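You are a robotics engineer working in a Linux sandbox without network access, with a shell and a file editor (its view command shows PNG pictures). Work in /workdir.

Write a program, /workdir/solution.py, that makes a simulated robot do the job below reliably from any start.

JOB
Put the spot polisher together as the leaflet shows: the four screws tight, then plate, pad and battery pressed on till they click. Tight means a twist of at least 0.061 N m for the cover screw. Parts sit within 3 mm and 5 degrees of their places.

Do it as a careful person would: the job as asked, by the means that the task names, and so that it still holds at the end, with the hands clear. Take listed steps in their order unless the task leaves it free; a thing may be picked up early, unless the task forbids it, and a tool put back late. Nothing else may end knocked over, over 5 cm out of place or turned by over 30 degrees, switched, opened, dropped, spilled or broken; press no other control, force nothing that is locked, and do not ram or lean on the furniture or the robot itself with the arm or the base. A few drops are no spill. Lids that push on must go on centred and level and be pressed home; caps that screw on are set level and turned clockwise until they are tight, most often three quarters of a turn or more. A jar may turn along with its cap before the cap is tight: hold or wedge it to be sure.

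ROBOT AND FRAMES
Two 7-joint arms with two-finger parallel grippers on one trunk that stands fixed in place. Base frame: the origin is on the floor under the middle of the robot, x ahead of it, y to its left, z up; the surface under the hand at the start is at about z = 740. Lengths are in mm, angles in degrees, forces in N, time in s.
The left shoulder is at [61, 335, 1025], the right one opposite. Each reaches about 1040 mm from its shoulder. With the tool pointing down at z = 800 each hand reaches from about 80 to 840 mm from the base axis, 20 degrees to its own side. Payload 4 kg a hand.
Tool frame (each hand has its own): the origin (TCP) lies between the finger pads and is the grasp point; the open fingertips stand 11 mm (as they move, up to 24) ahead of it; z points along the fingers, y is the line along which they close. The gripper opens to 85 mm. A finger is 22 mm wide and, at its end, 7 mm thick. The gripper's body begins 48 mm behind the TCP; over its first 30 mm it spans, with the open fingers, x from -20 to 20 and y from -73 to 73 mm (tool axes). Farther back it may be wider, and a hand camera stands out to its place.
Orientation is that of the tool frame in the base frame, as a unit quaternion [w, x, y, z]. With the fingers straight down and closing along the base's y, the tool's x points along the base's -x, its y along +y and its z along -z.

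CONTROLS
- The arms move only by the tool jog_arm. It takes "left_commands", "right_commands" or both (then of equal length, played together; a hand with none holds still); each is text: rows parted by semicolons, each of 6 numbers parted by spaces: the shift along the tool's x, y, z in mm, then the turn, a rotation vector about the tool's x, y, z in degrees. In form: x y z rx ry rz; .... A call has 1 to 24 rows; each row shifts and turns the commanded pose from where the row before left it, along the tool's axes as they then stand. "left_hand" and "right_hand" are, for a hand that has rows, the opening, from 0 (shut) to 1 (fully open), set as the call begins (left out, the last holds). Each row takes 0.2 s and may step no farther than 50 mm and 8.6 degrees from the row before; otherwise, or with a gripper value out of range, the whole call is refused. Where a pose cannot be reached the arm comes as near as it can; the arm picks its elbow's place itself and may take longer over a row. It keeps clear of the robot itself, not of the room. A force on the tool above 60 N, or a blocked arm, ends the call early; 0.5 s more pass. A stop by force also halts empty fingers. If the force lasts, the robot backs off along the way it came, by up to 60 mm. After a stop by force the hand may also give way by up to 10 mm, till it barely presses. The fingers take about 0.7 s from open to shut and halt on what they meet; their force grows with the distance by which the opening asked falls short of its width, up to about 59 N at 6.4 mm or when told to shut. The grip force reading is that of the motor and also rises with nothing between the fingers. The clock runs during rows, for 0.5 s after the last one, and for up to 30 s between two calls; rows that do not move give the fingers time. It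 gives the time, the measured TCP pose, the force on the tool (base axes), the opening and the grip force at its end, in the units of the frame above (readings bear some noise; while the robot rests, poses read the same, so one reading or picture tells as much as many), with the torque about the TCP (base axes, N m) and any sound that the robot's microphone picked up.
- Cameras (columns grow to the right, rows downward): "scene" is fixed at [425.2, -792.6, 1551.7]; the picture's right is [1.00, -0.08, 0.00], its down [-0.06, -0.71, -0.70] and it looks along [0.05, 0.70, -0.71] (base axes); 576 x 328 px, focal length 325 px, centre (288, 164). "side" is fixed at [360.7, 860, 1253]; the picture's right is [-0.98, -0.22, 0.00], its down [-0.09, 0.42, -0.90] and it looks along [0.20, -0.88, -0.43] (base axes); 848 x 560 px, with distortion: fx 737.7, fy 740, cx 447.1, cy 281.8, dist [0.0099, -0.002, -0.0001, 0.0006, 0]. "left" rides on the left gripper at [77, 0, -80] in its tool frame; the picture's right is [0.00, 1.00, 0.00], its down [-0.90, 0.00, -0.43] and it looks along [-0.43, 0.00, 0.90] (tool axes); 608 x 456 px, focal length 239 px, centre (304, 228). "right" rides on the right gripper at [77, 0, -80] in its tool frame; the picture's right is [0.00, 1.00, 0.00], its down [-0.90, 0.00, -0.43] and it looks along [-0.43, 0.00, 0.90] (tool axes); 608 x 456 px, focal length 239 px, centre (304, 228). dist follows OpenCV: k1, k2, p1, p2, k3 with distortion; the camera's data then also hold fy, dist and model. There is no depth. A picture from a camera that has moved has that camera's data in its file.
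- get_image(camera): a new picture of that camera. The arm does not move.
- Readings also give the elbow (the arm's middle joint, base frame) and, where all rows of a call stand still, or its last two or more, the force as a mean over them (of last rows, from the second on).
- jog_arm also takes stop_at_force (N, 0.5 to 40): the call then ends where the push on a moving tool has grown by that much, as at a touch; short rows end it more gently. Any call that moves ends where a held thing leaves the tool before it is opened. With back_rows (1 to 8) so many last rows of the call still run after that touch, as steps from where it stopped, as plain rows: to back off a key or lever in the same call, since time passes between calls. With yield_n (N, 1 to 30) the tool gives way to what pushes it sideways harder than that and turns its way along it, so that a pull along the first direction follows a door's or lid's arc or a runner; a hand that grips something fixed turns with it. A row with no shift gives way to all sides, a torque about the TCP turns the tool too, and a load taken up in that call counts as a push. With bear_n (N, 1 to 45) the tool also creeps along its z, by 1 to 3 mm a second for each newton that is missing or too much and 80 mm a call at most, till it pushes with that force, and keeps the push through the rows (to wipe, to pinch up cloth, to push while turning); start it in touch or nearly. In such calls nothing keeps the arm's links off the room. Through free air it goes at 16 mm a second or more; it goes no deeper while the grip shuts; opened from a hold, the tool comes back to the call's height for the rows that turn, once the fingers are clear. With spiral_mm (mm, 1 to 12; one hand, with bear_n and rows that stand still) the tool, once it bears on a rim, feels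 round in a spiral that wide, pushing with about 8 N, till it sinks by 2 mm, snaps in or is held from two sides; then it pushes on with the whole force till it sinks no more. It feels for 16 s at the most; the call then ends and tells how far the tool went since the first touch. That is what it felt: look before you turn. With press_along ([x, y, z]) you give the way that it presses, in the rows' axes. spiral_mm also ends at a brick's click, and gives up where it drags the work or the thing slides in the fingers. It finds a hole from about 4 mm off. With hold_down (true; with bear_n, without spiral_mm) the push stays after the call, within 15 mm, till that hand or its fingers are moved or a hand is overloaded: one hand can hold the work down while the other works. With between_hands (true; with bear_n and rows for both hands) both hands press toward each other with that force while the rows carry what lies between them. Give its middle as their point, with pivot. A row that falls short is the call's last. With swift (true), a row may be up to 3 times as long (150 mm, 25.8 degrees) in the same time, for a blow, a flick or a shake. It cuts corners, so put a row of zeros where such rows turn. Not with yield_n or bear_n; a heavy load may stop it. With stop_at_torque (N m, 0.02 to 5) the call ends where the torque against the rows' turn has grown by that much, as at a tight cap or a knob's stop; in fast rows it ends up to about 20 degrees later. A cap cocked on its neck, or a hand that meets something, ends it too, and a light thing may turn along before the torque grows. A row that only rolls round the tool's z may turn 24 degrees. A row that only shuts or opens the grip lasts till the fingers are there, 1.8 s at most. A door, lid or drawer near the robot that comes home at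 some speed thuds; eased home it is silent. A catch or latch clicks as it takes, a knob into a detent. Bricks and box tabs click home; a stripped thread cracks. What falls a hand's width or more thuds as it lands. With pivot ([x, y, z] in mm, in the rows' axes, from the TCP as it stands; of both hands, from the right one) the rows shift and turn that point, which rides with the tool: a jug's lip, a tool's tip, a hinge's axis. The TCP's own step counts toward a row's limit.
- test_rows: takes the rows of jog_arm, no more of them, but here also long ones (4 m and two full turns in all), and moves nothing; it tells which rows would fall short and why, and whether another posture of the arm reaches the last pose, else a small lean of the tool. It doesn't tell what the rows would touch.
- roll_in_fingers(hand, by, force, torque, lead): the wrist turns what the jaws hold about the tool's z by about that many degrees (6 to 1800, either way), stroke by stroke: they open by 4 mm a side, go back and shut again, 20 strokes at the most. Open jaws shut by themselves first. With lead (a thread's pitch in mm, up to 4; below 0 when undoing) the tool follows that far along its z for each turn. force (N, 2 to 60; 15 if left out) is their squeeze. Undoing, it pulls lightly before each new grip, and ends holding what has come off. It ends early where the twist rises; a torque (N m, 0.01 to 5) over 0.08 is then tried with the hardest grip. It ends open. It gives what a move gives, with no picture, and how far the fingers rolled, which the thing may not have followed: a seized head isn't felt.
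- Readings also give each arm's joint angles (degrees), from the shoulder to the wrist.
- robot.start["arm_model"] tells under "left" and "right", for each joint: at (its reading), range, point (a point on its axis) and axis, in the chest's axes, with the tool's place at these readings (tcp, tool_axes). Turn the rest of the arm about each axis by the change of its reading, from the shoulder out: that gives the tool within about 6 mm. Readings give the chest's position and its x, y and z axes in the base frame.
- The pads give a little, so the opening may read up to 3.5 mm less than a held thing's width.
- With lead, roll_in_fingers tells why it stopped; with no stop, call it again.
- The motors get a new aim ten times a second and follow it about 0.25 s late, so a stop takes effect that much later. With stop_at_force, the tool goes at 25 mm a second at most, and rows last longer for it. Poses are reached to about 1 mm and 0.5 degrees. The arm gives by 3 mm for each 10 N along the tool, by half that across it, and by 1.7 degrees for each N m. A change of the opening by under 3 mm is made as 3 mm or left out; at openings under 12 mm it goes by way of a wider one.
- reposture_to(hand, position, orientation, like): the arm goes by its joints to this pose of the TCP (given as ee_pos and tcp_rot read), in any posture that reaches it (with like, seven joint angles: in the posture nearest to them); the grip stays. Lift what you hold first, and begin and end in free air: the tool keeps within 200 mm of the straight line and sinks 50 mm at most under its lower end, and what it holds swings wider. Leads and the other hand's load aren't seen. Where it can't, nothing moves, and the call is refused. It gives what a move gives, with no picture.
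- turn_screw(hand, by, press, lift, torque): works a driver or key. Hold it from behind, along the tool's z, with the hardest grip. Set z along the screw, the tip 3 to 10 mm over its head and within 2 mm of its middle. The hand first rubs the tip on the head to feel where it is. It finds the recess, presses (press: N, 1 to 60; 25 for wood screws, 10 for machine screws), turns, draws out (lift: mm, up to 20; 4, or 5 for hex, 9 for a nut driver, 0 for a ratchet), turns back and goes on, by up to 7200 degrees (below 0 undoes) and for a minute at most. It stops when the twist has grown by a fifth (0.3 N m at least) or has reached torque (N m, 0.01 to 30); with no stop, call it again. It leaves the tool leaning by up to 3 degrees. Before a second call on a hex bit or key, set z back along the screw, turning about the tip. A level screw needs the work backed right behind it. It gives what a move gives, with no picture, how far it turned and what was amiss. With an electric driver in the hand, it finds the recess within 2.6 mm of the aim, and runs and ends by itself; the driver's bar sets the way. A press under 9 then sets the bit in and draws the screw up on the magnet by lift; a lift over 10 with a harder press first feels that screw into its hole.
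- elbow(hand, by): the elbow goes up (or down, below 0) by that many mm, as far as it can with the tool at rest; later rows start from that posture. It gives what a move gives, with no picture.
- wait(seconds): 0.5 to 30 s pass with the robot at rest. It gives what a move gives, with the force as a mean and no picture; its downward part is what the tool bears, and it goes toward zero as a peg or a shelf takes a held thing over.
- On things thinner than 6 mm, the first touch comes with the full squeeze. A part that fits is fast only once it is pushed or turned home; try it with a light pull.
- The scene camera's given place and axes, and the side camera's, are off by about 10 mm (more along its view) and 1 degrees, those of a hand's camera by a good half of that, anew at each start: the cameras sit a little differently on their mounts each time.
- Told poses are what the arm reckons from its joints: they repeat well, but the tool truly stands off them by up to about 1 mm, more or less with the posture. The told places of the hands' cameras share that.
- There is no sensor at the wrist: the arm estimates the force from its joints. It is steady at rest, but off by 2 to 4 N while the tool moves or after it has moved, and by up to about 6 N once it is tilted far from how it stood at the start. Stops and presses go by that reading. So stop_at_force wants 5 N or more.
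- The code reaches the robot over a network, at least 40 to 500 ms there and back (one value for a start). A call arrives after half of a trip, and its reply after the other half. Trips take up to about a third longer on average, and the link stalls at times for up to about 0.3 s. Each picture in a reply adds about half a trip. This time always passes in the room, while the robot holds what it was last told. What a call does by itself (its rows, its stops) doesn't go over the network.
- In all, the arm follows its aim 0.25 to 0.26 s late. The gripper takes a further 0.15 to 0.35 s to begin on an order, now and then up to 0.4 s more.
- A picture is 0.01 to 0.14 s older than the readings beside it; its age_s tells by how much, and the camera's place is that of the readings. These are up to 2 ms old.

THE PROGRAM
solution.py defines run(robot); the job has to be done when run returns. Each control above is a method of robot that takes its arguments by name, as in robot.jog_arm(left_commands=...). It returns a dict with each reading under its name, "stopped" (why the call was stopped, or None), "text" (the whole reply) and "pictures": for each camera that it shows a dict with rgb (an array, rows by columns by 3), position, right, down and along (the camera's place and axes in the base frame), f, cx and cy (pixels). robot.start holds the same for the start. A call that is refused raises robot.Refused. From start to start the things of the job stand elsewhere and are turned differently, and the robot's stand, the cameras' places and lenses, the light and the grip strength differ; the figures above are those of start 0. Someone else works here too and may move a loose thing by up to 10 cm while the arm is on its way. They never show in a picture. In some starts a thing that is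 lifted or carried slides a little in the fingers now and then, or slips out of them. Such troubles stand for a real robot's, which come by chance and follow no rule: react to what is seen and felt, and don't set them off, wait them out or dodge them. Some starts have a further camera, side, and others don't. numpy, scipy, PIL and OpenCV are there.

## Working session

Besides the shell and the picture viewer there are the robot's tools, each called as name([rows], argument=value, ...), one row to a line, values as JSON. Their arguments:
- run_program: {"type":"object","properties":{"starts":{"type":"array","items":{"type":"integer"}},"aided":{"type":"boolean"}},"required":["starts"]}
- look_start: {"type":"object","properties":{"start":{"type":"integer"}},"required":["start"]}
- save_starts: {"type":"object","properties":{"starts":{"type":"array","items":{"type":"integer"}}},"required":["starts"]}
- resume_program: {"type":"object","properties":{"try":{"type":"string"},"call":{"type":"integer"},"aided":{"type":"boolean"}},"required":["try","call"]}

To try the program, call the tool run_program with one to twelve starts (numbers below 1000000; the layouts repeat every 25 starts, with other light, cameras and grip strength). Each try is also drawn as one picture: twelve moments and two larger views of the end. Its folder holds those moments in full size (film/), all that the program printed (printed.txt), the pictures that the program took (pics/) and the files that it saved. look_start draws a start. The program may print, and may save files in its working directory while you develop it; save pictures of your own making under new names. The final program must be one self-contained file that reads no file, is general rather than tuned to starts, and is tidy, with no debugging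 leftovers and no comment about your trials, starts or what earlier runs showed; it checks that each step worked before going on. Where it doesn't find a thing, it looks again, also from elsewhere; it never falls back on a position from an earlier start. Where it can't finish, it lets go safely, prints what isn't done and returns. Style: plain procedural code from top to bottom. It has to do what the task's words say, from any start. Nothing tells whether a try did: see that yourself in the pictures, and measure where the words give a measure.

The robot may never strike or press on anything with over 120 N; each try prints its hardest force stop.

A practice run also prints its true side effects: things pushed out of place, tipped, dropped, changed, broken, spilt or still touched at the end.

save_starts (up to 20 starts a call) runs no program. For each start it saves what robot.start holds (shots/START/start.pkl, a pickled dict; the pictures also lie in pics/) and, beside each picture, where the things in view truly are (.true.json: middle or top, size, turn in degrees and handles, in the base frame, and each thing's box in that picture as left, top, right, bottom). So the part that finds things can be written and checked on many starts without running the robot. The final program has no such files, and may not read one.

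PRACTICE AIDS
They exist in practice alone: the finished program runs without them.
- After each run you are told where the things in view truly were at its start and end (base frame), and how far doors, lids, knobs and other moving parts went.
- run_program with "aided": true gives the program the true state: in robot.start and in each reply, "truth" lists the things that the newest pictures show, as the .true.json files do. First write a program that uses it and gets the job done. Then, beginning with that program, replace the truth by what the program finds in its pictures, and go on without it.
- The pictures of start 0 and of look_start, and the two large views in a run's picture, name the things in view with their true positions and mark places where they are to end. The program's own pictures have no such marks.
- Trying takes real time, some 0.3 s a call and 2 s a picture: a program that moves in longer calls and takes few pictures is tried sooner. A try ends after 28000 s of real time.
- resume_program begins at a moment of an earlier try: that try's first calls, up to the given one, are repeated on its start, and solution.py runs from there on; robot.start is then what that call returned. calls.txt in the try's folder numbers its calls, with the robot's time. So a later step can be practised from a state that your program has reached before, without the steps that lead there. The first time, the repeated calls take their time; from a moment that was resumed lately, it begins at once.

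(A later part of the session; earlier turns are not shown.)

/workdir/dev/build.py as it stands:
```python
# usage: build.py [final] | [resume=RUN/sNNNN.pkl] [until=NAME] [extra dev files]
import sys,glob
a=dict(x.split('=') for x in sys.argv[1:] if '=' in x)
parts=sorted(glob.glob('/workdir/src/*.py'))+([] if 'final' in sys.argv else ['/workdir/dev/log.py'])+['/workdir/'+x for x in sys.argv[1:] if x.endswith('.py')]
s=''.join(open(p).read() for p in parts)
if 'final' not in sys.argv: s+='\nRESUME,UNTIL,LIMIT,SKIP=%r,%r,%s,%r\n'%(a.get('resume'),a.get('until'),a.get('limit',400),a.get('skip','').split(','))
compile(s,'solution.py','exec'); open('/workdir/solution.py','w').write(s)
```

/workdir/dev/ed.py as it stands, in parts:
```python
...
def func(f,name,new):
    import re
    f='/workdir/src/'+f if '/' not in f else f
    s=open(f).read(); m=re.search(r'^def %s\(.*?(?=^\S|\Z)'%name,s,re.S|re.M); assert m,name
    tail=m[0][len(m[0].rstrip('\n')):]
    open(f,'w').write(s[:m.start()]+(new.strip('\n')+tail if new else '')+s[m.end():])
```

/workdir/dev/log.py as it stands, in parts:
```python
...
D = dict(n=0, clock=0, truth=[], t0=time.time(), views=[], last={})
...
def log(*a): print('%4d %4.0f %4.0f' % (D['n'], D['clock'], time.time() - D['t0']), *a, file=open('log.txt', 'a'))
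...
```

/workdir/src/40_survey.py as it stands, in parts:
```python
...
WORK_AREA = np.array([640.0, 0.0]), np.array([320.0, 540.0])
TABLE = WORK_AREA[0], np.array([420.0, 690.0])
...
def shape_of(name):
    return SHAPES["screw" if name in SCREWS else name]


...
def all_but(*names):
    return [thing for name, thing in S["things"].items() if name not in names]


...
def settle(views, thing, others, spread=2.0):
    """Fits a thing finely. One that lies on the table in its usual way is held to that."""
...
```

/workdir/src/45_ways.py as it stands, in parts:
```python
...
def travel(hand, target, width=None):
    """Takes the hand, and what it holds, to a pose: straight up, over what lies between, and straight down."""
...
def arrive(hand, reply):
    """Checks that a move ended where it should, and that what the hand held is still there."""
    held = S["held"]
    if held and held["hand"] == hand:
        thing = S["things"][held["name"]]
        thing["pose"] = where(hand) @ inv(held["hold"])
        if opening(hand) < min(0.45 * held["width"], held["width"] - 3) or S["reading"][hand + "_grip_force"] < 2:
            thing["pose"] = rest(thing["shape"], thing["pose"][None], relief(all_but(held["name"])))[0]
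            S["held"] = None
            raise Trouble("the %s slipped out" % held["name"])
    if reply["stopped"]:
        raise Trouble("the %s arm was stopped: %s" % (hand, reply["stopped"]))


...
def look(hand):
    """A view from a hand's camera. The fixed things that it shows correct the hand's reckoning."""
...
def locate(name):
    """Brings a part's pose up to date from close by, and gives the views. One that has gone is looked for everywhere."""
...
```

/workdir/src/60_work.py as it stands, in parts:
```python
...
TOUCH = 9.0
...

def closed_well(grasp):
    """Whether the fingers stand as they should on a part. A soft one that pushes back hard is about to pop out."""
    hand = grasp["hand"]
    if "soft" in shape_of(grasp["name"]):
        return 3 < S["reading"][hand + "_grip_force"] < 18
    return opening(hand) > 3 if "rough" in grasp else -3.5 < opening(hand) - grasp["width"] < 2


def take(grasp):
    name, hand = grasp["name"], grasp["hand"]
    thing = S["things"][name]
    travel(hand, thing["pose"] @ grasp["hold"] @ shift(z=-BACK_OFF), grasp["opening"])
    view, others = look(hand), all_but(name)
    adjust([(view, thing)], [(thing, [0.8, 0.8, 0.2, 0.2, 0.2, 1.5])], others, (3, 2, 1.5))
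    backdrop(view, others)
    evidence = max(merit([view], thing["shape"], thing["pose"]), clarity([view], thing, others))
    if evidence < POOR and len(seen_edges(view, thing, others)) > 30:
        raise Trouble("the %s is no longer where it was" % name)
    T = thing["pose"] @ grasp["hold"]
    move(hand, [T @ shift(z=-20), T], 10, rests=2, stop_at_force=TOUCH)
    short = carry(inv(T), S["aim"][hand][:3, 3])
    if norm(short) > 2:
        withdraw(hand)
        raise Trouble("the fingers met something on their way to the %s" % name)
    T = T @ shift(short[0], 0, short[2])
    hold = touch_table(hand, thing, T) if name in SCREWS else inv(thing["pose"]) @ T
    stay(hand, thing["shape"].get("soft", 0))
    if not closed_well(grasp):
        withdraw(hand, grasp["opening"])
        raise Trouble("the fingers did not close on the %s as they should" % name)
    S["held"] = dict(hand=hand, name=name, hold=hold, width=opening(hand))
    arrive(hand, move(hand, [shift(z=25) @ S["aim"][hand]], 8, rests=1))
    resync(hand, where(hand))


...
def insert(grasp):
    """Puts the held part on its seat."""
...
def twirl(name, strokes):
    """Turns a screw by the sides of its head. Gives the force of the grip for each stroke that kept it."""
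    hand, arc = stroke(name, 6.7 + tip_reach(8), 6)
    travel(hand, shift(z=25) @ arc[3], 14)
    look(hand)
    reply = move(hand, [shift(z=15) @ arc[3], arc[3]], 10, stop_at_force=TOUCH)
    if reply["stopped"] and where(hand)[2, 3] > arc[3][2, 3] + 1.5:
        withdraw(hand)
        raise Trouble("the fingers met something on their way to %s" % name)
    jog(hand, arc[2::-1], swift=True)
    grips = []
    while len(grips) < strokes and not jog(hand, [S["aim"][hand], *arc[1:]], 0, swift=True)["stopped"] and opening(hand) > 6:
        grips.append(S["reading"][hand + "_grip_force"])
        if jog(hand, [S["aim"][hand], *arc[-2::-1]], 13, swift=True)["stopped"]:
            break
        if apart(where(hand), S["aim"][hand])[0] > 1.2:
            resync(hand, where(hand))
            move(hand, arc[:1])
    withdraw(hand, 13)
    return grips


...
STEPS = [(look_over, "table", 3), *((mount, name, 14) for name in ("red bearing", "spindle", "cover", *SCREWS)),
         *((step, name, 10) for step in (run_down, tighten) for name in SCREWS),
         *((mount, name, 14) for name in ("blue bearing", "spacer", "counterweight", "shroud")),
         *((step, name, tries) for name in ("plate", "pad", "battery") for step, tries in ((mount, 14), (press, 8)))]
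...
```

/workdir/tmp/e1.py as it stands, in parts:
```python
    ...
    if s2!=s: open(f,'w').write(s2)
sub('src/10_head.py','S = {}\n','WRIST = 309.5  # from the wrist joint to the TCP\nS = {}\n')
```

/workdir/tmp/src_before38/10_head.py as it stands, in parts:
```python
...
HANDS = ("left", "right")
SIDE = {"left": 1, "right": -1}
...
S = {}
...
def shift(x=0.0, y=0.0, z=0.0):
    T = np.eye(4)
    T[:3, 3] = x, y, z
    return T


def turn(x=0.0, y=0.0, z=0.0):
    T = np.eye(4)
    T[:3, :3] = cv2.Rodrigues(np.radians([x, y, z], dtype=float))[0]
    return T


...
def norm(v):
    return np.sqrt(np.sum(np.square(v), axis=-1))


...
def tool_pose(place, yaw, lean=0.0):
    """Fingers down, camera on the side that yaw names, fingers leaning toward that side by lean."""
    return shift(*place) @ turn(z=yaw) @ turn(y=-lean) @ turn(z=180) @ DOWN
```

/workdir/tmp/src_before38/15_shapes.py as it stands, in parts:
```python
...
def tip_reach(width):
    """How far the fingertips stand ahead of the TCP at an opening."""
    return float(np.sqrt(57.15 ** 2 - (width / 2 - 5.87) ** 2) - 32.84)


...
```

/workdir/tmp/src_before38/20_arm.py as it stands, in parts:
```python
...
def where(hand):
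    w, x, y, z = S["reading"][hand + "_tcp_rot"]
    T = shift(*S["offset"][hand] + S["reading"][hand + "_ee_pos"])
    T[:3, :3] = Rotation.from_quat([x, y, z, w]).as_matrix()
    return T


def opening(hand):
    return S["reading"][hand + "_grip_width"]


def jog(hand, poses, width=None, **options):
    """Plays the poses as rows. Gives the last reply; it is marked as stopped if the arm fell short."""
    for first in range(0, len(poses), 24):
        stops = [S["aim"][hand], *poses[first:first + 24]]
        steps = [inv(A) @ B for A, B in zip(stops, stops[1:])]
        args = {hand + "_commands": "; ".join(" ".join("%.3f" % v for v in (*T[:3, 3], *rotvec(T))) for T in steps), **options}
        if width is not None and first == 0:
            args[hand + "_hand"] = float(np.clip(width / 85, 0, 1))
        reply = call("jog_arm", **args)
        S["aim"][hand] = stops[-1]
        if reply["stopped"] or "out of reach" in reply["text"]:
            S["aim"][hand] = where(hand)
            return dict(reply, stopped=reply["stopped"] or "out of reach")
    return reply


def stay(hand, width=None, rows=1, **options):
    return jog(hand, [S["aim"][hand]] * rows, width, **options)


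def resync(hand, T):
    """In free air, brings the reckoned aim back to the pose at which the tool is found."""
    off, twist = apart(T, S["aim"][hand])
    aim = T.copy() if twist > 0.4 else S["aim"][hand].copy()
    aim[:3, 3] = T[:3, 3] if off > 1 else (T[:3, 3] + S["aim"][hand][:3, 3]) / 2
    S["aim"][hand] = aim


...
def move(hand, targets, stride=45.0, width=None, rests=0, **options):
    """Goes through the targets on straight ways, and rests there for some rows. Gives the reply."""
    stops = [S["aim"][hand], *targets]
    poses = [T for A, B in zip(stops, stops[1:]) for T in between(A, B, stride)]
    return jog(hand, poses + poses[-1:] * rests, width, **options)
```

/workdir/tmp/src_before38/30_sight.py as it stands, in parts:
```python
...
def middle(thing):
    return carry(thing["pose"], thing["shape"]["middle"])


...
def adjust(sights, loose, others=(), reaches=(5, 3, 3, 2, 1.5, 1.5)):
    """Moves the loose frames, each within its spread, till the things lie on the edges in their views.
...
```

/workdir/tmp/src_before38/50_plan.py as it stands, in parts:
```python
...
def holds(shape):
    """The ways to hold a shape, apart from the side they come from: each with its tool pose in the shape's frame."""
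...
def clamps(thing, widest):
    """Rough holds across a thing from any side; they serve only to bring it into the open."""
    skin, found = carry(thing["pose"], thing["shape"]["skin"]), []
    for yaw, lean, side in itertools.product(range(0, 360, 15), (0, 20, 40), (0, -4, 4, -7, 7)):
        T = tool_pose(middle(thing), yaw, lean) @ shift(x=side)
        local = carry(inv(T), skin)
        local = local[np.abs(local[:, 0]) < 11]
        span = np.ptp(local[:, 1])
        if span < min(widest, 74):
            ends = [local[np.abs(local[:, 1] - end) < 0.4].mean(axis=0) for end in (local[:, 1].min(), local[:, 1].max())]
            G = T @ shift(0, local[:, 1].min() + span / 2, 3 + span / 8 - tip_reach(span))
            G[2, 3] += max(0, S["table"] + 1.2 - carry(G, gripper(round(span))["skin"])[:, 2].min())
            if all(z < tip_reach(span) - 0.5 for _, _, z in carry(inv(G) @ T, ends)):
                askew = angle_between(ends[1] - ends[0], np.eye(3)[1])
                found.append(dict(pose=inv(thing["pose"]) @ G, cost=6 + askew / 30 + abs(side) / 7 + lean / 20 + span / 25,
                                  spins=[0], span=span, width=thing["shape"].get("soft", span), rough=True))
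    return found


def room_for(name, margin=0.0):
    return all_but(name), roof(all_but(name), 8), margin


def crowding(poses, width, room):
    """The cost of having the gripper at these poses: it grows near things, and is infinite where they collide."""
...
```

```bash
cd /workdir && cat > tmp/x_pad.py <<'E'


def padtest(name, notes):
    views = locate('pad')
    thing = S['things']['pad']; c = middle(thing)
    hand = HANDS[int(c[1] < 0)]
    for k in range(24):
        seq, low = ((45,), (43,), (41,))[k % 3], (2, 5)[k % 2]
        yaws = [y for y in range(-60, 61, 15) if np.isfinite(crowding([tool_pose((*c[:2], S['table'] + low + tip_reach(32)), y)], 76, room_for('pad')))]
        yaw = yaws[(5 * k) % len(yaws)]
        T = tool_pose((*c[:2], S['table'] + low + tip_reach(seq[-1])), yaw)
        travel(hand, shift(z=35) @ T, 76)
        v = look(hand); adjust([(v, thing)], [(thing, [3, 3, 0.2, 0.2, 0.2, 1.5])], all_but('pad'), (6, 4, 3, 2, 1.5)); c = middle(thing)
        t = [t for t in D['truth'] if t['name'] == 'spot pad']
        if t and t[0]['tilt'] > 20: return True
        if t and norm((c - t[0]['centre'])[:2]) > 3: thing['pose'][:2, 3] = t[0]['centre'][:2]; c = middle(thing)
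        T = tool_pose((*c[:2], S['table'] + low + tip_reach(seq[-1])), yaw)
        move(hand, [T], 10, rests=2, stop_at_force=TOUCH)
        out = []
        for w, n in (seq[0], 1), (None, 3):
            r = stay(hand, w, n); out.append('%.1f/%.1f%s' % (opening(hand), S['reading'][hand + '_grip_force'], '!' * bool(r['stopped'])))
        r = move(hand, [shift(z=25) @ T], 8, rests=1); out.append('%.1f/%.1f%s' % (opening(hand), S['reading'][hand + '_grip_force'], '!' * bool(r['stopped'])))
        r = move(hand, [shift(z=130) @ T, shift(-60, 60 * SIDE[hand], 130) @ T @ turn(z=40), shift(z=130) @ T, shift(z=20) @ T], 25, rests=2); out.append('%.1f/%.1f%s' % (opening(hand), S['reading'][hand + '_grip_force'], '!' * bool(r['stopped'])))
        v = look(hand); t = [t for t in D['truth'] if t['name'] == 'spot pad']
        move(hand, [T], 8, rests=1)
        stay(hand, 76); move(hand, [shift(z=35) @ T], 12, rests=1); resync(hand, where(hand))
        log('PAD', seq[0], low, 'yaw', yaw, *out, t and (np.array(t[0]['centre']) - c - (0, 0, 20), t[0]['tilt']))
    return True
STEPS[1:] = [(padtest, 'pad', 1)]
E
python3 dev/build.py limit=2000 tmp/x_pad.py
```

```text
(no output)
```

run_program(starts=[134,113,22,117], aided=true)

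```text
start 134: the program ran to its end; ended at 575 s after 304 calls; force stops 0; side effects: none; picture: runs/039_start134/film.png
truly, at the start (base frame, mm): small red bearing middle [663.0, 353.0, 746.0], turned -107.0 degrees; spindle gear middle [501.0, -171.0, 780.0], turned -27.0 degrees; gear cover middle [690.0, 424.0, 751.0], turned 7.0 degrees; large blue bearing middle [759.0, 275.0, 747.0], turned -16.0 degrees; spindle spacer middle [528.0, 102.0, 744.0], turned -113.0 degrees; brass counterweight middle [760.0, 148.0, 746.0], turned 136.0 degrees; head shroud middle [501.0, 247.0, 761.0], turned 95.0 degrees; cover screw middle [605.0, -335.0, 743.0], turned 18.0 degrees; cover screw middle [809.0, -74.0, 743.0], turned 4.0 degrees; cover screw middle [777.0, -305.0, 743.0], turned 84.0 degrees; backing plate middle [903.0, 369.0, 755.0], turned -16.0 degrees; spot pad middle [481.0, -19.0, 751.0], turned 147.0 degrees; slim battery pack middle [830.0, -194.0, 771.0], turned 162.0 degrees; tee hex key middle [655.0, -245.0, 797.0], turned -90.0 degrees
truly, at the end (base frame, mm): small red bearing middle [663.0, 353.0, 746.0], turned -107.0 degrees; spindle gear middle [501.0, -171.0, 780.0], turned -27.0 degrees; gear cover middle [690.0, 424.0, 751.0], turned 7.0 degrees; large blue bearing middle [759.0, 275.0, 747.0], turned -16.0 degrees; spindle spacer middle [528.0, 102.0, 744.0], turned -113.0 degrees; brass counterweight middle [760.0, 148.0, 746.0], turned 136.0 degrees; head shroud middle [501.0, 247.0, 761.0], turned 95.0 degrees; cover screw middle [605.0, -335.0, 743.0], turned 18.0 degrees; cover screw middle [809.0, -74.0, 743.0], turned 4.0 degrees; cover screw middle [777.0, -305.0, 743.0], turned 84.0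 degrees; backing plate middle [903.0, 369.0, 755.0], turned -16.0 degrees; spot pad middle [432.0, -35.0, 751.0], turned 120.0 degrees; slim battery pack middle [830.0, -194.0, 771.0], turned 162.0 degrees; tee hex key middle [655.0, -245.0, 797.0], turned -90.0 degrees
The spot polisher is assembled.

start 113: the program ran to its end; ended at 591 s after 304 calls; force stops 0; side effects: none; picture: runs/039_start113/film.png
truly, at the start (base frame, mm): small red bearing middle [709.0, 388.0, 746.0], turned -102.0 degrees; spindle gear middle [661.0, -297.0, 780.0], turned 60.0 degrees; gear cover middle [713.0, 463.0, 751.0], turned -76.0 degrees; large blue bearing middle [731.0, 281.0, 747.0], turned 94.0 degrees; spindle spacer middle [680.0, 302.0, 744.0], turned -35.0 degrees; brass counterweight middle [554.0, 308.0, 746.0], turned 174.0 degrees; head shroud middle [463.0, 277.0, 761.0], turned -131.0 degrees; cover screw middle [667.0, -142.0, 743.0], turned -36.0 degrees; cover screw middle [520.0, -144.0, 743.0], turned 108.0 degrees; cover screw middle [367.0, 11.0, 743.0], turned -87.0 degrees; cover screw middle [415.0, -70.0, 743.0], turned -170.0 degrees; backing plate middle [712.0, 84.0, 755.0], turned 153.0 degrees; spot pad middle [708.0, -13.0, 751.0], turned 99.0 degrees; slim battery pack middle [458.0, 47.0, 769.0], turned -170.0 degrees; tee hex key middle [605.0, -245.0, 797.0], turned -90.0 degrees
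truly, at the end (base frame, mm): small red bearing middle [709.0, 388.0, 746.0], turned -102.0 degrees; spindle gear middle [661.0, -297.0, 780.0], turned 60.0 degrees; gear cover middle [713.0, 463.0, 751.0], turned -76.0 degrees; large blue bearing middle [731.0, 281.0, 747.0], turned 94.0 degrees; spindle spacer middle [680.0, 302.0, 744.0], turned -35.0 degrees; brass counterweight middle [554.0, 308.0, 746.0], turned 174.0 degrees; head shroud middle [463.0, 277.0, 761.0], turned -131.0 degrees; cover screw middle [667.0, -142.0, 743.0], turned -36.0 degrees; cover screw middle [520.0, -144.0, 743.0], turned 108.0 degrees; cover screw middle [367.0, 11.0, 743.0], turned -87.0 degrees; cover screw middle [415.0, -70.0, 743.0], turned -170.0 degrees; backing plate middle [712.0, 84.0, 755.0], turned 153.0 degrees; spot pad middle [706.0, -10.0, 751.0], turned 105.0 degrees; slim battery pack middle [458.0, 47.0, 769.0], turned -170.0 degrees; tee hex key middle [605.0, -245.0, 797.0], turned -90.0 degrees
The spot polisher is assembled.

start 22: the program ran to its end; ended at 364 s after 174 calls; force stops 0; side effects: none; picture: runs/039_start22/film.png
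truly, at the start (base frame, mm): small red bearing middle [759.0, 133.0, 746.0], turned 58.0 degrees; spindle gear middle [796.0, 12.0, 780.0], turned -54.0 degrees; gear cover middle [676.0, 131.0, 751.0], turned -160.0 degrees; large blue bearing middle [476.0, 16.0, 747.0], turned -90.0 degrees; spindle spacer middle [805.0, -202.0, 744.0], turned 175.0 degrees; brass counterweight middle [529.0, 204.0, 746.0], turned 64.0 degrees; head shroud middle [599.0, 296.0, 761.0], turned 54.0 degrees; cover screw middle [737.0, -14.0, 743.0], turned -2.0 degrees; cover screw middle [810.0, -272.0, 743.0], turned 18.0 degrees; cover screw middle [706.0, -341.0, 754.0], turned -151.0 degrees; cover screw middle [760.0, -185.0, 743.0], turned 17.0 degrees; backing plate middle [695.0, -82.0, 755.0], turned 149.0 degrees; spot pad middle [456.0, -139.0, 751.0], turned -8.0 degrees; slim battery pack middle [580.0, -495.0, 769.0], turned -78.0 degrees; tee hex key middle [605.0, -395.0, 797.0], turned -90.0 degrees
truly, at the end (base frame, mm): small red bearing middle [759.0, 133.0, 746.0], turned 58.0 degrees; spindle gear middle [796.0, 12.0, 780.0], turned -54.0 degrees; gear cover middle [676.0, 131.0, 751.0], turned -160.0 degrees; large blue bearing middle [476.0, 16.0, 747.0], turned -90.0 degrees; spindle spacer middle [805.0, -202.0, 744.0], turned 175.0 degrees; brass counterweight middle [529.0, 204.0, 746.0], turned 64.0 degrees; head shroud middle [599.0, 296.0, 761.0], turned 54.0 degrees; cover screw middle [737.0, -14.0, 743.0], turned -2.0 degrees; cover screw middle [810.0, -272.0, 743.0], turned 18.0 degrees; cover screw middle [706.0, -341.0, 754.0], turned -151.0 degrees; cover screw middle [760.0, -185.0, 743.0], turned 17.0 degrees; backing plate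 middle [695.0, -82.0, 755.0], turned 149.0 degrees; spot pad middle [397.0, -194.0, 767.0], turned -44.0 degrees; slim battery pack middle [580.0, -495.0, 769.0], turned -78.0 degrees; tee hex key middle [605.0, -395.0, 797.0], turned -90.0 degrees
The spot polisher is assembled.

start 117: the program ran to its end; ended at 689 s after 305 calls; force stops 0; side effects: none; picture: runs/039_start117/film.png
truly, at the start (base frame, mm): small red bearing middle [450.0, 175.0, 746.0], turned -123.0 degrees; spindle gear middle [860.0, -106.0, 754.0], turned 106.0 degrees; gear cover middle [743.0, 415.0, 751.0], turned 54.0 degrees; large blue bearing middle [464.0, 128.0, 747.0], turned 19.0 degrees; spindle spacer middle [704.0, 296.0, 744.0], turned -123.0 degrees; brass counterweight middle [832.0, 214.0, 746.0], turned 96.0 degrees; head shroud middle [528.0, 63.0, 761.0], turned -101.0 degrees; cover screw middle [866.0, -3.0, 743.0], turned 16.0 degrees; cover screw middle [671.0, -343.0, 743.0], turned -135.0 degrees; cover screw middle [587.0, -340.0, 743.0], turned -60.0 degrees; cover screw middle [884.0, -173.0, 743.0], turned -109.0 degrees; backing plate middle [769.0, -5.0, 755.0], turned -15.0 degrees; spot pad middle [460.0, -201.0, 751.0], turned 64.0 degrees; slim battery pack middle [447.0, -11.0, 769.0], turned 80.0 degrees; tee hex key middle [655.0, -245.0, 797.0], turned -90.0 degrees
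truly, at the end (base frame, mm): small red bearing middle [450.0, 175.0, 746.0], turned -123.0 degrees; spindle gear middle [860.0, -106.0, 754.0], turned 106.0 degrees; gear cover middle [743.0, 415.0, 751.0], turned 54.0 degrees; large blue bearing middle [464.0, 128.0, 747.0], turned 19.0 degrees; spindle spacer middle [704.0, 296.0, 744.0], turned -123.0 degrees; brass counterweight middle [832.0, 214.0, 746.0], turned 96.0 degrees; head shroud middle [528.0, 63.0, 761.0], turned -101.0 degrees; cover screw middle [866.0, -3.0, 743.0], turned 16.0 degrees; cover screw middle [671.0, -343.0, 743.0], turned -135.0 degrees; cover screw middle [587.0, -340.0, 743.0], turned -60.0 degrees; cover screw middle [884.0, -173.0, 743.0], turned -109.0 degrees; backing plate middle [769.0, -5.0, 755.0], turned -15.0 degrees; spot pad middle [460.0, -200.0, 751.0], turned 67.0 degrees; slim battery pack middle [447.0, -11.0, 769.0], turned 80.0 degrees; tee hex key middle [655.0, -245.0, 797.0], turned -90.0 degrees
The spot polisher is assembled.
```

```bash
cd /workdir && for s in 134 113 22 117; do echo == $s; grep "PAD\|!!" runs/039_start$s/log.txt | cut -c19-130 | sed 's/array//' | sort -s -k1,1n; done
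```

```text
== 134
The spot polisher is assembled.
 41 2 yaw -45 51.7/4.0! 40.0/5.3 39.6/4.1 39.6/4.4 (([-0.3,  0.9, -1.6]), 0)
 41 5 yaw 45 41.6/4.0 41.6/4.4 41.6/3.7 41.6/3.9 (([ 0.3,  0.2, -2.8]), 0)
 41 2 yaw 0 42.0/4.5! 42.0/4.4 42.0/4.3 42.0/4.3 (([ 0.3,  1.1, -1. ]), 1)
 41 5 yaw -45 41.6/4.5 42.0/4.3 41.6/3.4 41.6/3.2 (([ 0.1,  1. , -3. ]), 0)
 41 2 yaw 45 51.2/1.2 41.6/3.8! 41.6/3.7 41.6/3.2 (([ 0.3, -0.6, -2.1]), 0)
 41 5 yaw 0 41.2/5.1 41.2/5.0 40.7/4.9 40.7/5.0 (([ 0.7,  0.1, -2.2]), 0)
 41 2 yaw -45 44.0/0.0 42.4/4.4! 41.6/3.3 41.6/3.9 (([ 0.3,  1.1, -3.2]), 0)
 41 5 yaw 45 33.6/10.6 42.0/4.0! 42.0/3.4 42.0/2.8 (([ 0.9,  1.2, -0.2]), 0)
 43 5 yaw 15 42.8/3.2 42.8/4.1 42.4/3.4 42.4/2.9 (([-0. ,  0.3, -1.6]), 0)
 43 2 yaw -30 41.2/5.1 41.2/5.3 40.7/5.0 40.7/5.2 (([ 0.3,  0.2, -1.7]), 0)
 43 5 yaw 60 41.2/4.2 41.6/4.9 41.2/4.7 41.2/4.3 (([ 0.5,  0.3, -2.9]), 0)
 43 2 yaw 15 43.5/3.2 43.5/2.7 43.3/2.8 43.3/2.5 (([ 0.2,  0.2, -2.1]), 0)
 43 5 yaw -30 41.2/4.9 41.2/5.4 41.2/4.0 41.2/4.8 (([-0.3,  1.4, -3. ]), 0)
 43 2 yaw 60 43.5/3.3 43.5/4.1 43.5/3.2 43.5/3.1 (([ 0.4,  0.8, -3.2]), 0)
 43 5 yaw 15 44.4/20.2! 50.4/16.2! 43.3/0.1! 43.3/0.1 (([  0.3,   0.7, -21.3]), 0)
 43 2 yaw -30 35.6/11.8 44.0/11.8! 42.4/4.1 42.4/4.2 (([-0.9,  1. , -1.3]), 0)
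 45 2 yaw -60 44.4/3.4 44.8/3.7 44.4/3.5 44.4/3.0 (([ 0.2,  0. , -2.5]), 0)
 45 5 yaw 30 44.8/3.5 44.8/2.8 44.8/2.8 44.8/2.6 (([ 1. ,  0.8, -2.7]), 0)
 45 2 yaw -15 42.8/3.5 42.8/3.4 42.8/3.2 42.8/2.6 (([-0.1,  0.4, -2.8]), 0)
 45 5 yaw -60 44.4/3.5 44.8/3.7 44.4/3.7 44.4/2.9 (([ 0.3,  0.6, -3. ]), 0)
 45 2 yaw 30 45.2/2.9 45.6/2.9 45.2/2.5 45.2/2.3 (([ 1. ,  0.1, -3.1]), 0)
 45 5 yaw -15 42.8/4.1 42.8/3.3 42.8/3.2 42.8/2.8 (([-0. , -0.4, -3.1]), 0)
 45 2 yaw -60 45.6/3.2 45.6/2.6 45.6/3.0 45.6/2.8 (([-0.2,  1.5, -3.2]), 0)
 45 5 yaw 30 45.6/2.7 45.6/3.1 45.6/2.2 45.2/0.2! (([-29.2, -26. , -21.3]), 0)
== 113
The spot polisher is assembled.
 41 2 yaw -45 38.9/4.8 39.2/5.0 38.9/4.8 38.9/4.7! (([-1.9, -0.8, 86.7]), 0)
 41 5 yaw 45 39.6/4.5 39.6/4.6 39.6/4.1 39.6/3.8! (([-0.8, -0.6, 86.7]), 1)
 41 2 yaw 0 48.5/22.8! 41.4/2.6 41.1/3.1 41.1/2.7! (([-1.7, -0.8, 86.6]), 0)
 41 5 yaw -45 41.4/3.4 41.4/4.1 41.4/3.3 41.4/3.0! (([-1.4, -0. , 85.6]), 0)
 41 2 yaw 45 39.2/4.4 39.2/4.4 39.2/4.4 39.2/4.4! (([-1.1, -0.2, 85.6]), 0)
 41 5 yaw 0 41.1/3.2 41.1/2.5 41.1/2.5 41.1/2.8! (([-2.5,  0.2, 96.6]), 0)
 41 2 yaw -45 39.2/4.2 39.2/4.2 39.2/4.7 39.2/3.8! (([-2.4, -1.3, 96.5]), 0)
 41 5 yaw 45 40.7/4.5 40.7/3.8 40.7/3.2 40.7/3.5! (([-1.5, -0.9, 85.5]), 0)
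 43 5 yaw 15 42.9/10.2 41.4/3.3 41.4/3.1 41.4/3.3! (([-0.3,  0.7, 88.7]), 1)
 43 2 yaw -30 43.3/7.1 42.5/2.3 42.9/2.5 42.5/2.7! (([-1.3,  0.5, 89.7]), 0)
 43 5 yaw 60 42.5/2.3 42.5/2.8 42.5/2.4 42.5/2.8! (([-2. , -0.9, 97.7]), 1)
 43 2 yaw 15 44.0/2.3! 44.0/2.6! 44.0/2.6 44.0/2.7! (([ -1.6,  -0.9, 100.6]), 1)
 43 5 yaw -30 42.5/3.2 42.5/3.0 42.5/2.8 42.5/1.8! (([-1.4, -0.5, 86.6]), 0)
 43 2 yaw 60 44.0/2.6! 44.0/2.3! 44.0/1.8 44.0/1.6! (([ -2. ,   1.2, 100.6]), 0)
 43 5 yaw 15 43.7/2.9 43.7/3.3 43.3/2.7 43.3/1.7! (([-0.9, -0.9, 86.6]), 0)
 43 2 yaw -30 41.1/2.8 41.1/2.5 41.1/3.0 41.1/2.3! (([-1.8,  0.1, 86.5]), 0)
 45 2 yaw -60 42.5/3.8 42.9/2.8 42.5/2.4 42.5/2.6! (([-0.9, -0.2, 86.7]), 0)
 45 5 yaw 30 45.1/2.0 45.1/2.8 45.1/2.1 45.1/1.8! (([-1.8, -0.5, 86.7]), 1)
 45 2 yaw -15 44.4/2.9! 44.4/2.3 44.4/1.9 44.4/2.0! (([-0.9, -0.7, 88.7]), 0)
 45 5 yaw -60 42.9/2.5 42.9/2.7 42.9/2.7 42.9/1.9! (([-1.1, -0.4, 86.6]), 0)
 45 2 yaw 30 45.1/2.0! 45.1/1.9 45.1/2.0 45.1/1.8! (([-1.1, -0.6, 88.6]), 0)
 45 5 yaw -15 47.4/1.0 45.1/1.4 45.1/2.3 45.1/1.9! (([-1.7,  0.3, 99.6]), 1)
 45 2 yaw -60 44.8/2.7 44.8/2.4 44.8/1.4 44.8/2.2! (([-1.6,  0.1, 97.6]), 0)
 45 5 yaw 30 45.5/3.3 45.5/2.4 45.5/2.8 45.1/2.7! (([-0.6, -1.3, 86.6]), 0)
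== 22
The spot polisher is assembled.
 41 2 yaw -45 51.7/2.5! 51.2/12.9 40.0/4.3 40.0/4.3 (([ 0.2, -0.5, -1.3]), 0)
 41 5 yaw 45 39.2/6.0 51.2/14.7! 42.0/1.0! 41.2/0.1 (([ -0.5,   0.7, -20.5]), 0)
 41 2 yaw 0 50.4/14.2! 40.0/8.8! 41.2/0.2! 41.2/0.0 (([ -0.4,   1.1, -20.6]), 0)
 41 5 yaw -45 40.7/0.0 40.7/0.0 40.7/0.0 40.7/0.1 (([-8. , -5. , -4.7]), 90)
 43 5 yaw 15 43.5/2.7 43.5/3.7 43.5/2.8 43.5/2.9 (([-1.7,  0.7, -1.3]), 0)
 43 2 yaw -30 42.4/16.4 49.6/21.2! 41.2/3.5 41.6/4.0 (([ -1.6,   0.2, -13.5]), 0)
 43 5 yaw 60 43.5/3.0 43.5/3.0 43.5/2.3 43.5/2.6 (([-1. ,  0.1, -2.6]), 0)
 43 2 yaw 15 43.5/3.4 43.5/3.3 43.5/3.1 42.8/0.1! (([-57.9, -51. , -20.7]), 0)
 45 2 yaw -60 43.3/4.1 43.5/3.1 43.3/2.9 43.5/3.0 (([-0.9,  0.7, -1.2]), 0)
 45 5 yaw 30 46.8/1.8 53.6/7.0! 42.8/3.6 42.8/2.3 (([ 1.2,  1.4, -2.4]), 0)
 45 2 yaw -15 44.0/2.6 44.0/3.2 44.0/2.8 44.0/2.7 (([-0.8,  0.6, -2.6]), 0)
 45 5 yaw -60 43.5/2.9 43.5/2.8 43.5/2.8 43.5/2.1 (([-0.1,  0.9, -2.6]), 0)
== 117
The spot polisher is assembled.
 41 2 yaw -45 41.2/3.2 41.2/3.3 41.2/3.3 41.2/3.1 (([ 0.6,  0.5, -2.3]), 0)
 41 5 yaw 45 49.6/0.0 41.2/2.8 41.2/2.9 41.2/2.2 (([ 0.3,  0.5, -1.5]), 0)
 41 2 yaw 0 41.2/3.6 41.6/3.8 41.2/2.9 41.2/3.1 (([ 0.6, -0.2, -2.6]), 0)
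 41 5 yaw -45 41.6/3.0 41.6/3.6 41.6/3.2 41.6/3.0 (([ 0.2, -0.1, -2.7]), 0)
 41 2 yaw 45 41.6/2.7 41.6/3.1 41.6/2.1 41.6/3.8 (([-0. ,  0.2, -0.8]), 0)
 41 5 yaw 0 41.2/3.3 41.6/3.7 41.6/2.8 41.6/3.3 (([-0.8, -0. , -2.9]), 0)
 41 2 yaw -45 41.2/4.2 41.2/3.3 41.2/3.1 41.2/2.7 (([-0.4, -0.3, -2. ]), 0)
 41 5 yaw 45 42.0/3.3 42.0/3.0 42.0/3.1 42.0/2.8 (([-0.7,  0.1, -3. ]), 0)
 43 5 yaw 15 38.8/30.5 44.0/2.8! 44.0/2.0 44.0/1.9 (([ 0.9, -0.4, -0.3]), 0)
 43 2 yaw -30 43.5/2.8 43.5/3.2 43.5/2.8 43.5/2.2 (([ 0. , -0.9, -1.4]), 0)
 43 5 yaw 60 40.7/3.6 40.7/4.1 40.7/3.6 40.7/3.5 (([ 0.4, -0.6, -1.6]), 0)
 43 2 yaw 15 42.0/3.6 42.0/2.4 42.0/2.2 42.0/2.4 (([ 0.1,  0.3, -0.7]), 0)
 43 5 yaw -30 41.2/4.1 41.2/3.7 41.2/3.1 41.2/3.3 (([-0.3, -0.1, -2.8]), 0)
 43 2 yaw 60 40.7/3.5 40.7/4.0 40.7/3.3 40.7/3.0 (([ 0.5, -0.1, -2.8]), 0)
 43 5 yaw 15 52.8/0.2 43.3/2.2 43.3/1.7 43.3/2.1 (([ 0.4,  0.4, -3. ]), 0)
 43 2 yaw -30 43.5/2.7 43.5/2.3 43.5/2.6 42.8/0.0! (([ -0.6,   3.8, -21. ]), 0)
 45 2 yaw -60 44.8/3.1 44.8/2.8 44.8/2.1 44.8/2.2 (([-0. ,  0.7, -1.2]), 0)
 45 5 yaw 30 42.8/2.8 42.8/2.9 42.8/3.3 42.8/2.6 (([ 0.1,  0.3, -1.4]), 0)
 45 2 yaw -15 42.8/2.7 42.8/2.8 42.8/1.8 42.8/1.7 (([-0. , -0.1, -2.5]), 0)
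 45 5 yaw -60 44.4/2.7 44.4/2.8 44.4/2.5 44.4/2.2 (([-0.6,  1.4, -1.7]), 0)
 45 2 yaw 30 43.5/2.5 43.5/3.3 43.5/2.4 43.5/2.0 (([-0.2,  0.1, -1.7]), 0)
 45 5 yaw -15 43.5/2.7 43.5/2.7 43.5/1.9 43.5/3.3 (([-0.7,  1.1, -1.8]), 0)
 45 2 yaw -60 43.3/2.9 43.5/2.9 43.3/2.4 43.3/2.6 (([-0.9,  0.9, -2.9]), 0)
 45 5 yaw 30 44.8/1.8 44.8/2.5 44.8/1.9 44.8/2.0 (([ 0.1,  0.4, -2. ]), 0)
```

```bash
cd /workdir && python3 - <<'E'
import sys; sys.path.insert(0,'dev'); from ed import *
sub('src/15_shapes.py' if 'soft=32' in open('src/15_shapes.py').read() else 'src/10_head.py','soft=32','soft=45')
sub('src/45_ways.py','S["reading"][hand + "_grip_force"] < 2:','squeeze(hand) < 0.7:')
sub('src/20_arm.py','''def jog(hand, poses''','''def squeeze(hand):
    return S["reading"][hand + "_grip_force"]


def jog(hand, poses''')
func('src/60_work.py','closed_well','''def close_on(grasp):
    """Shuts the fingers on a part, and tells whether they then stand as they should. A soft one is given time to settle."""
    hand = grasp["hand"]
    if "soft" in shape_of(grasp["name"]):
        stay(hand, grasp["width"])
        return any(not stay(hand, rows=3)["stopped"] and 1 < squeeze(hand) < 7 for _ in range(4))
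    stay(hand, 0)
    return opening(hand) > 3 if "rough" in grasp else -3.5 < opening(hand) - grasp["width"] < 2
''')
sub('src/60_work.py','''    stay(hand, thing["shape"].get("soft", 0))
    if not closed_well(grasp):''','''    if not close_on(grasp):''')
sub('src/60_work.py','grips.append(S["reading"][hand + "_grip_force"])','grips.append(squeeze(hand))')
sub('src/50_plan.py','        if span < min(widest, 74):','        if thing["shape"].get("soft", 0) < 0.85 * span and span < min(widest, 74):')
E
grep -n "close_on" -A10 src/60_work.py | head -40; grep -n "soft" src/*.py | cut -c1-170
```

```text
30:def close_on(grasp):
31-    """Shuts the fingers on a part, and tells whether they then stand as they should. A soft one is given time to settle."""
32-    hand = grasp["hand"]
33-    if "soft" in shape_of(grasp["name"]):
34-        stay(hand, grasp["width"])
35-        return any(not stay(hand, rows=3)["stopped"] and 1 < squeeze(hand) < 7 for _ in range(4))
36-    stay(hand, 0)
37-    return opening(hand) > 3 if "rough" in grasp else -3.5 < opening(hand) - grasp["width"] < 2
38-
39-
40-def take(grasp):
--
58:    if not close_on(grasp):
59-        withdraw(hand, grasp["opening"])
60-        raise Trouble("the fingers did not close on the %s as they should" % name)
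61-    S["held"] = dict(hand=hand, name=name, hold=hold, width=opening(hand))
62-    arrive(hand, move(hand, [shift(z=25) @ S["aim"][hand]], 8, rests=1))
63-    resync(hand, where(hand))
64-
65-
66-def hover(goal):
67-    """Brings the held part over its goal, just clear of what is there. Gives the height."""
68-    hand, name, hold = (S["held"][key] for key in ("hand", "name", "hold"))
src/15_shapes.py:85:    press: the opening and the height at which the fingertips press it; soft: the opening at which it is held.
src/15_shapes.py:248:        ["orange"], seat=shift(z=137), click=2, press=(0, 21.6), soft=45, grips=[grip(56, 0, 21.6, [11])]),
src/50_plan.py:24:            width = shape.get("soft", line["width"])
src/50_plan.py:49:        if thing["shape"].get("soft", 0) < 0.85 * span and span < min(widest, 74):
src/50_plan.py:56:                                  spins=[0], span=span, width=thing["shape"].get("soft", span), rough=True))
src/60_work.py:31:    """Shuts the fingers on a part, and tells whether they then stand as they should. A soft one is given time to settle."""
src/60_work.py:33:    if "soft" in shape_of(grasp["name"]):
src/60_work.py:79:    if "soft" in shape:
src/60_work.py:139:    if high > 1.3 and may_feel and "soft" not in shape:
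src/60_work.py:142:    if high > 1.3 and not S["clicked"] and "soft" not in shape:
src/60_work.py:180:        span = max(width, shape_of(name)["grips"][0]["width"] * ("soft" in shape_of(name)))
```

```bash
cd /workdir && python3 dev/build.py limit=900
```

```text
(no output)
```

run_program(starts=[125,127,129,132], aided=true)

```text
start 125: the program ran to its end; ended at 2175 s after 1010 calls; force stops 0; side effects: none; picture: runs/040_start125/film.png
truly, at the start (base frame, mm): small red bearing middle [677.0, 361.0, 746.0], turned 56.0 degrees; spindle gear middle [771.0, -422.0, 780.0], turned 119.0 degrees; gear cover middle [452.0, 208.0, 751.0], turned -75.0 degrees; large blue bearing middle [682.0, -32.0, 747.0], turned -23.0 degrees; spindle spacer middle [615.0, 224.0, 744.0], turned -126.0 degrees; brass counterweight middle [399.0, -50.0, 746.0], turned 177.0 degrees; head shroud middle [711.0, 80.0, 761.0], turned -39.0 degrees; cover screw middle [670.0, -163.0, 743.0], turned 38.0 degrees; cover screw middle [664.0, -353.0, 743.0], turned 148.0 degrees; cover screw middle [429.0, -454.0, 743.0], turned -5.0 degrees; cover screw middle [492.0, -171.0, 743.0], turned -153.0 degrees; backing plate middle [770.0, -176.0, 755.0], turned 65.0 degrees; spot pad middle [768.0, -44.0, 751.0], turned 78.0 degrees; slim battery pack middle [495.0, -310.0, 769.0], turned 105.0 degrees; tee hex key middle [605.0, -395.0, 797.0], turned -90.0 degrees
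truly, at the end (base frame, mm): small red bearing middle [580.0, 40.0, 788.0], turned -87.0 degrees; spindle gear middle [580.0, 40.0, 825.0], turned 138.0 degrees; gear cover middle [580.0, 40.0, 814.0], turned 0.0 degrees; large blue bearing middle [580.0, 40.0, 825.0], turned 47.0 degrees; spindle spacer middle [580.0, 40.0, 836.0], turned -115.0 degrees; brass counterweight middle [580.0, 36.0, 847.0], turned -91.0 degrees; head shroud middle [580.0, 40.0, 830.0], turned -161.0 degrees; cover screw middle [553.0, 67.0, 802.0], turned 139.0 degrees; cover screw middle [553.0, 13.0, 802.0], turned -66.0 degrees; cover screw middle [607.0, 67.0, 802.0], turned 32.0 degrees; cover screw middle [607.0, 13.0, 802.0], turned -111.0 degrees; backing plate middle [580.0, 40.0, 869.0], turned 120.0 degrees; spot pad middle [580.0, 40.0, 889.0], turned 60.0 degrees; slim battery pack middle [580.0, -180.0, 809.0], turned 90.0 degrees; tee hex key middle [605.0, -395.0, 797.0], turned -90.0 degrees
the spindle does not go onto its seat; trying again
the screw 3 does not go onto its seat; trying again
the pad slipped out; trying again
The spot polisher is assembled.

start 127: the program ran to its end; ended at 1791 s after 786 calls; force stops 0; side effects: none; picture: runs/040_start127/film.png
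truly, at the start (base frame, mm): small red bearing middle [441.0, 107.0, 746.0], turned -171.0 degrees; spindle gear middle [786.0, -93.0, 780.0], turned -86.0 degrees; gear cover middle [673.0, 425.0, 751.0], turned -77.0 degrees; large blue bearing middle [431.0, 183.0, 747.0], turned -161.0 degrees; spindle spacer middle [509.0, 231.0, 744.0], turned 8.0 degrees; brass counterweight middle [466.0, 297.0, 746.0], turned 6.0 degrees; head shroud middle [480.0, -59.0, 761.0], turned 118.0 degrees; cover screw middle [363.0, -68.0, 743.0], turned -130.0 degrees; cover screw middle [754.0, 34.0, 743.0], turned -32.0 degrees; cover screw middle [687.0, -305.0, 743.0], turned -130.0 degrees; cover screw middle [368.0, -274.0, 743.0], turned 140.0 degrees; backing plate middle [705.0, 137.0, 755.0], turned -5.0 degrees; spot pad middle [767.0, 245.0, 751.0], turned 51.0 degrees; slim battery pack middle [891.0, -179.0, 769.0], turned 90.0 degrees; tee hex key middle [605.0, -295.0, 797.0], turned -90.0 degrees
truly, at the end (base frame, mm): small red bearing middle [580.0, 140.0, 788.0], turned -100.0 degrees; spindle gear middle [580.0, 140.0, 825.0], turned -51.0 degrees; gear cover middle [580.0, 140.0, 814.0], turned -90.0 degrees; large blue bearing middle [431.0, 183.0, 747.0], turned -161.0 degrees; spindle spacer middle [509.0, 231.0, 744.0], turned 8.0 degrees; brass counterweight middle [466.0, 297.0, 746.0], turned 6.0 degrees; head shroud middle [480.0, -59.0, 761.0], turned 118.0 degrees; cover screw middle [553.0, 167.0, 802.0], turned 144.0 degrees; cover screw middle [607.0, 167.0, 802.0], turned -26.0 degrees; cover screw middle [607.0, 113.0, 802.0], turned -148.0 degrees; cover screw middle [553.0, 113.0, 802.0], turned -141.0 degrees; backing plate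 middle [705.0, 137.0, 755.0], turned -5.0 degrees; spot pad middle [767.0, 245.0, 751.0], turned 51.0 degrees; slim battery pack middle [891.0, -179.0, 769.0], turned 90.0 degrees; tee hex key middle [605.0, -295.0, 797.0], turned -90.0 degrees
the fingers did not close on the screw 2 as they should; trying again
Stopped: the work on the screw 4 does not check out. Not done: tighten screw 4, mount blue bearing, mount spacer, mount counterweight, mount shroud, mount plate, press plate, mount pad, press pad, mount battery, press battery.

start 129: the program ran to its end; ended at 1161 s after 325 calls; force stops 0; side effects: none; picture: runs/040_start129/film.png
truly, at the start (base frame, mm): small red bearing middle [458.0, -87.0, 746.0], turned -18.0 degrees; spindle gear middle [739.0, -192.0, 776.0], turned -7.0 degrees; gear cover middle [378.0, 184.0, 751.0], turned 4.0 degrees; large blue bearing middle [470.0, 94.0, 747.0], turned -138.0 degrees; spindle spacer middle [670.0, 277.0, 744.0], turned -140.0 degrees; brass counterweight middle [748.0, -134.0, 746.0], turned -136.0 degrees; head shroud middle [749.0, 165.0, 761.0], turned 152.0 degrees; cover screw middle [639.0, -307.0, 743.0], turned 0.0 degrees; cover screw middle [453.0, -31.0, 743.0], turned 163.0 degrees; cover screw middle [811.0, -149.0, 743.0], turned -65.0 degrees; cover screw middle [778.0, -349.0, 743.0], turned 28.0 degrees; backing plate middle [623.0, -246.0, 755.0], turned 132.0 degrees; spot pad middle [675.0, 23.0, 751.0], turned 30.0 degrees; slim battery pack middle [368.0, -296.0, 769.0], turned -29.0 degrees; tee hex key middle [605.0, -395.0, 797.0], turned -90.0 degrees
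truly, at the end (base frame, mm): small red bearing middle [580.0, 40.0, 788.0], turned -20.0 degrees; spindle gear middle [580.0, 40.0, 825.0], turned -70.0 degrees; gear cover middle [580.0, 40.0, 814.0], turned -90.0 degrees; large blue bearing middle [470.0, 94.0, 747.0], turned -138.0 degrees; spindle spacer middle [670.0, 277.0, 744.0], turned -140.0 degrees; brass counterweight middle [748.0, -134.0, 746.0], turned -136.0 degrees; head shroud middle [749.0, 165.0, 761.0], turned 152.0 degrees; cover screw middle [632.0, -287.0, 743.0], turned 166.0 degrees; cover screw middle [453.0, -31.0, 743.0], turned 163.0 degrees; cover screw middle [811.0, -149.0, 743.0], turned -65.0 degrees; backing plate middle [623.0, -246.0, 755.0], turned 132.0 degrees; spot pad middle [675.0, 23.0, 751.0], turned 30.0 degrees; slim battery pack middle [368.0, -296.0, 769.0], turned -29.0 degrees; tee hex key middle [605.0, -395.0, 797.0], turned -90.0 degrees
the red bearing is no longer where it was; trying again
there is no way to get at the screw 1; trying again
there is no way to get at the screw 1; trying again
there is no way to get at the screw 1; trying again
there is no way to get at the screw 1; trying again
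there is no way to get at the screw 1; trying again
there is no way to get at the screw 1; trying again
there is no way to get at the screw 1; trying again
there is no way to get at the screw 1; trying again
there is no way to get at the screw 1; trying again
there is no way to get at the screw 1; trying again
there is no way to get at the screw 1; trying again
there is no way to get at the screw 1; trying again
there is no way to get at the screw 1; trying again
Stopped: the work on the screw 1 does not check out. Not done: mount screw 1, mount screw 2, mount screw 3, mount screw 4, run down screw 1, run down screw 2, run down screw 3, run down screw 4, tighten screw 1, tighten screw 2, tighten screw 3, tighten screw 4, mount blue bearing, mount spacer, mount counterweight, mount shroud, mount plate, press plate, mount pad, press pad, mount battery, press battery.

start 132: the program ran to its end; ended at 2082 s after 863 calls; force stops 0; side effects: none; picture: runs/040_start132/film.png
truly, at the start (base frame, mm): small red bearing middle [683.0, -44.0, 746.0], turned 158.0 degrees; spindle gear middle [657.0, 70.0, 776.0], turned 60.0 degrees; gear cover middle [698.0, 233.0, 751.0], turned 171.0 degrees; large blue bearing middle [786.0, 91.0, 747.0], turned 95.0 degrees; spindle spacer middle [602.0, 235.0, 744.0], turned -4.0 degrees; brass counterweight middle [499.0, 342.0, 746.0], turned 118.0 degrees; head shroud middle [365.0, 118.0, 761.0], turned 73.0 degrees; cover screw middle [429.0, 10.0, 743.0], turned -169.0 degrees; cover screw middle [768.0, -319.0, 743.0], turned -10.0 degrees; cover screw middle [454.0, -284.0, 743.0], turned 0.0 degrees; cover screw middle [605.0, -362.0, 743.0], turned -119.0 degrees; backing plate middle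 [770.0, -34.0, 755.0], turned -153.0 degrees; spot pad middle [534.0, 257.0, 751.0], turned -21.0 degrees; slim battery pack middle [494.0, -196.0, 769.0], turned -25.0 degrees; tee hex key middle [605.0, -295.0, 797.0], turned -90.0 degrees
truly, at the end (base frame, mm): small red bearing middle [580.0, 140.0, 788.0], turned -113.0 degrees; spindle gear middle [580.0, 140.0, 825.0], turned 87.0 degrees; gear cover middle [580.0, 140.0, 814.0], turned -90.0 degrees; large blue bearing middle [580.0, 140.0, 825.0], turned 56.0 degrees; brass counterweight middle [580.0, 135.0, 847.0], turned -90.0 degrees; head shroud middle [579.0, 140.0, 830.0], turned 23.0 degrees; cover screw middle [553.0, 113.0, 802.0], turned -110.0 degrees; cover screw middle [607.0, 113.0, 802.0], turned -145.0 degrees; cover screw middle [607.0, 167.0, 802.0], turned 42.0 degrees; cover screw middle [553.0, 167.0, 802.0], turned -111.0 degrees; backing plate middle [580.0, 140.0, 869.0], turned -140.0 degrees; spot pad middle [580.0, 140.0, 889.0], turned -82.0 degrees; slim battery pack middle [580.0, -80.0, 809.0], turned 90.0 degrees; tee hex key middle [605.0, -295.0, 797.0], turned -90.0 degrees
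the screw 1 is no longer where it was; trying again
the fingers did not close on the screw 1 as they should; trying again
The spot polisher is assembled.
```

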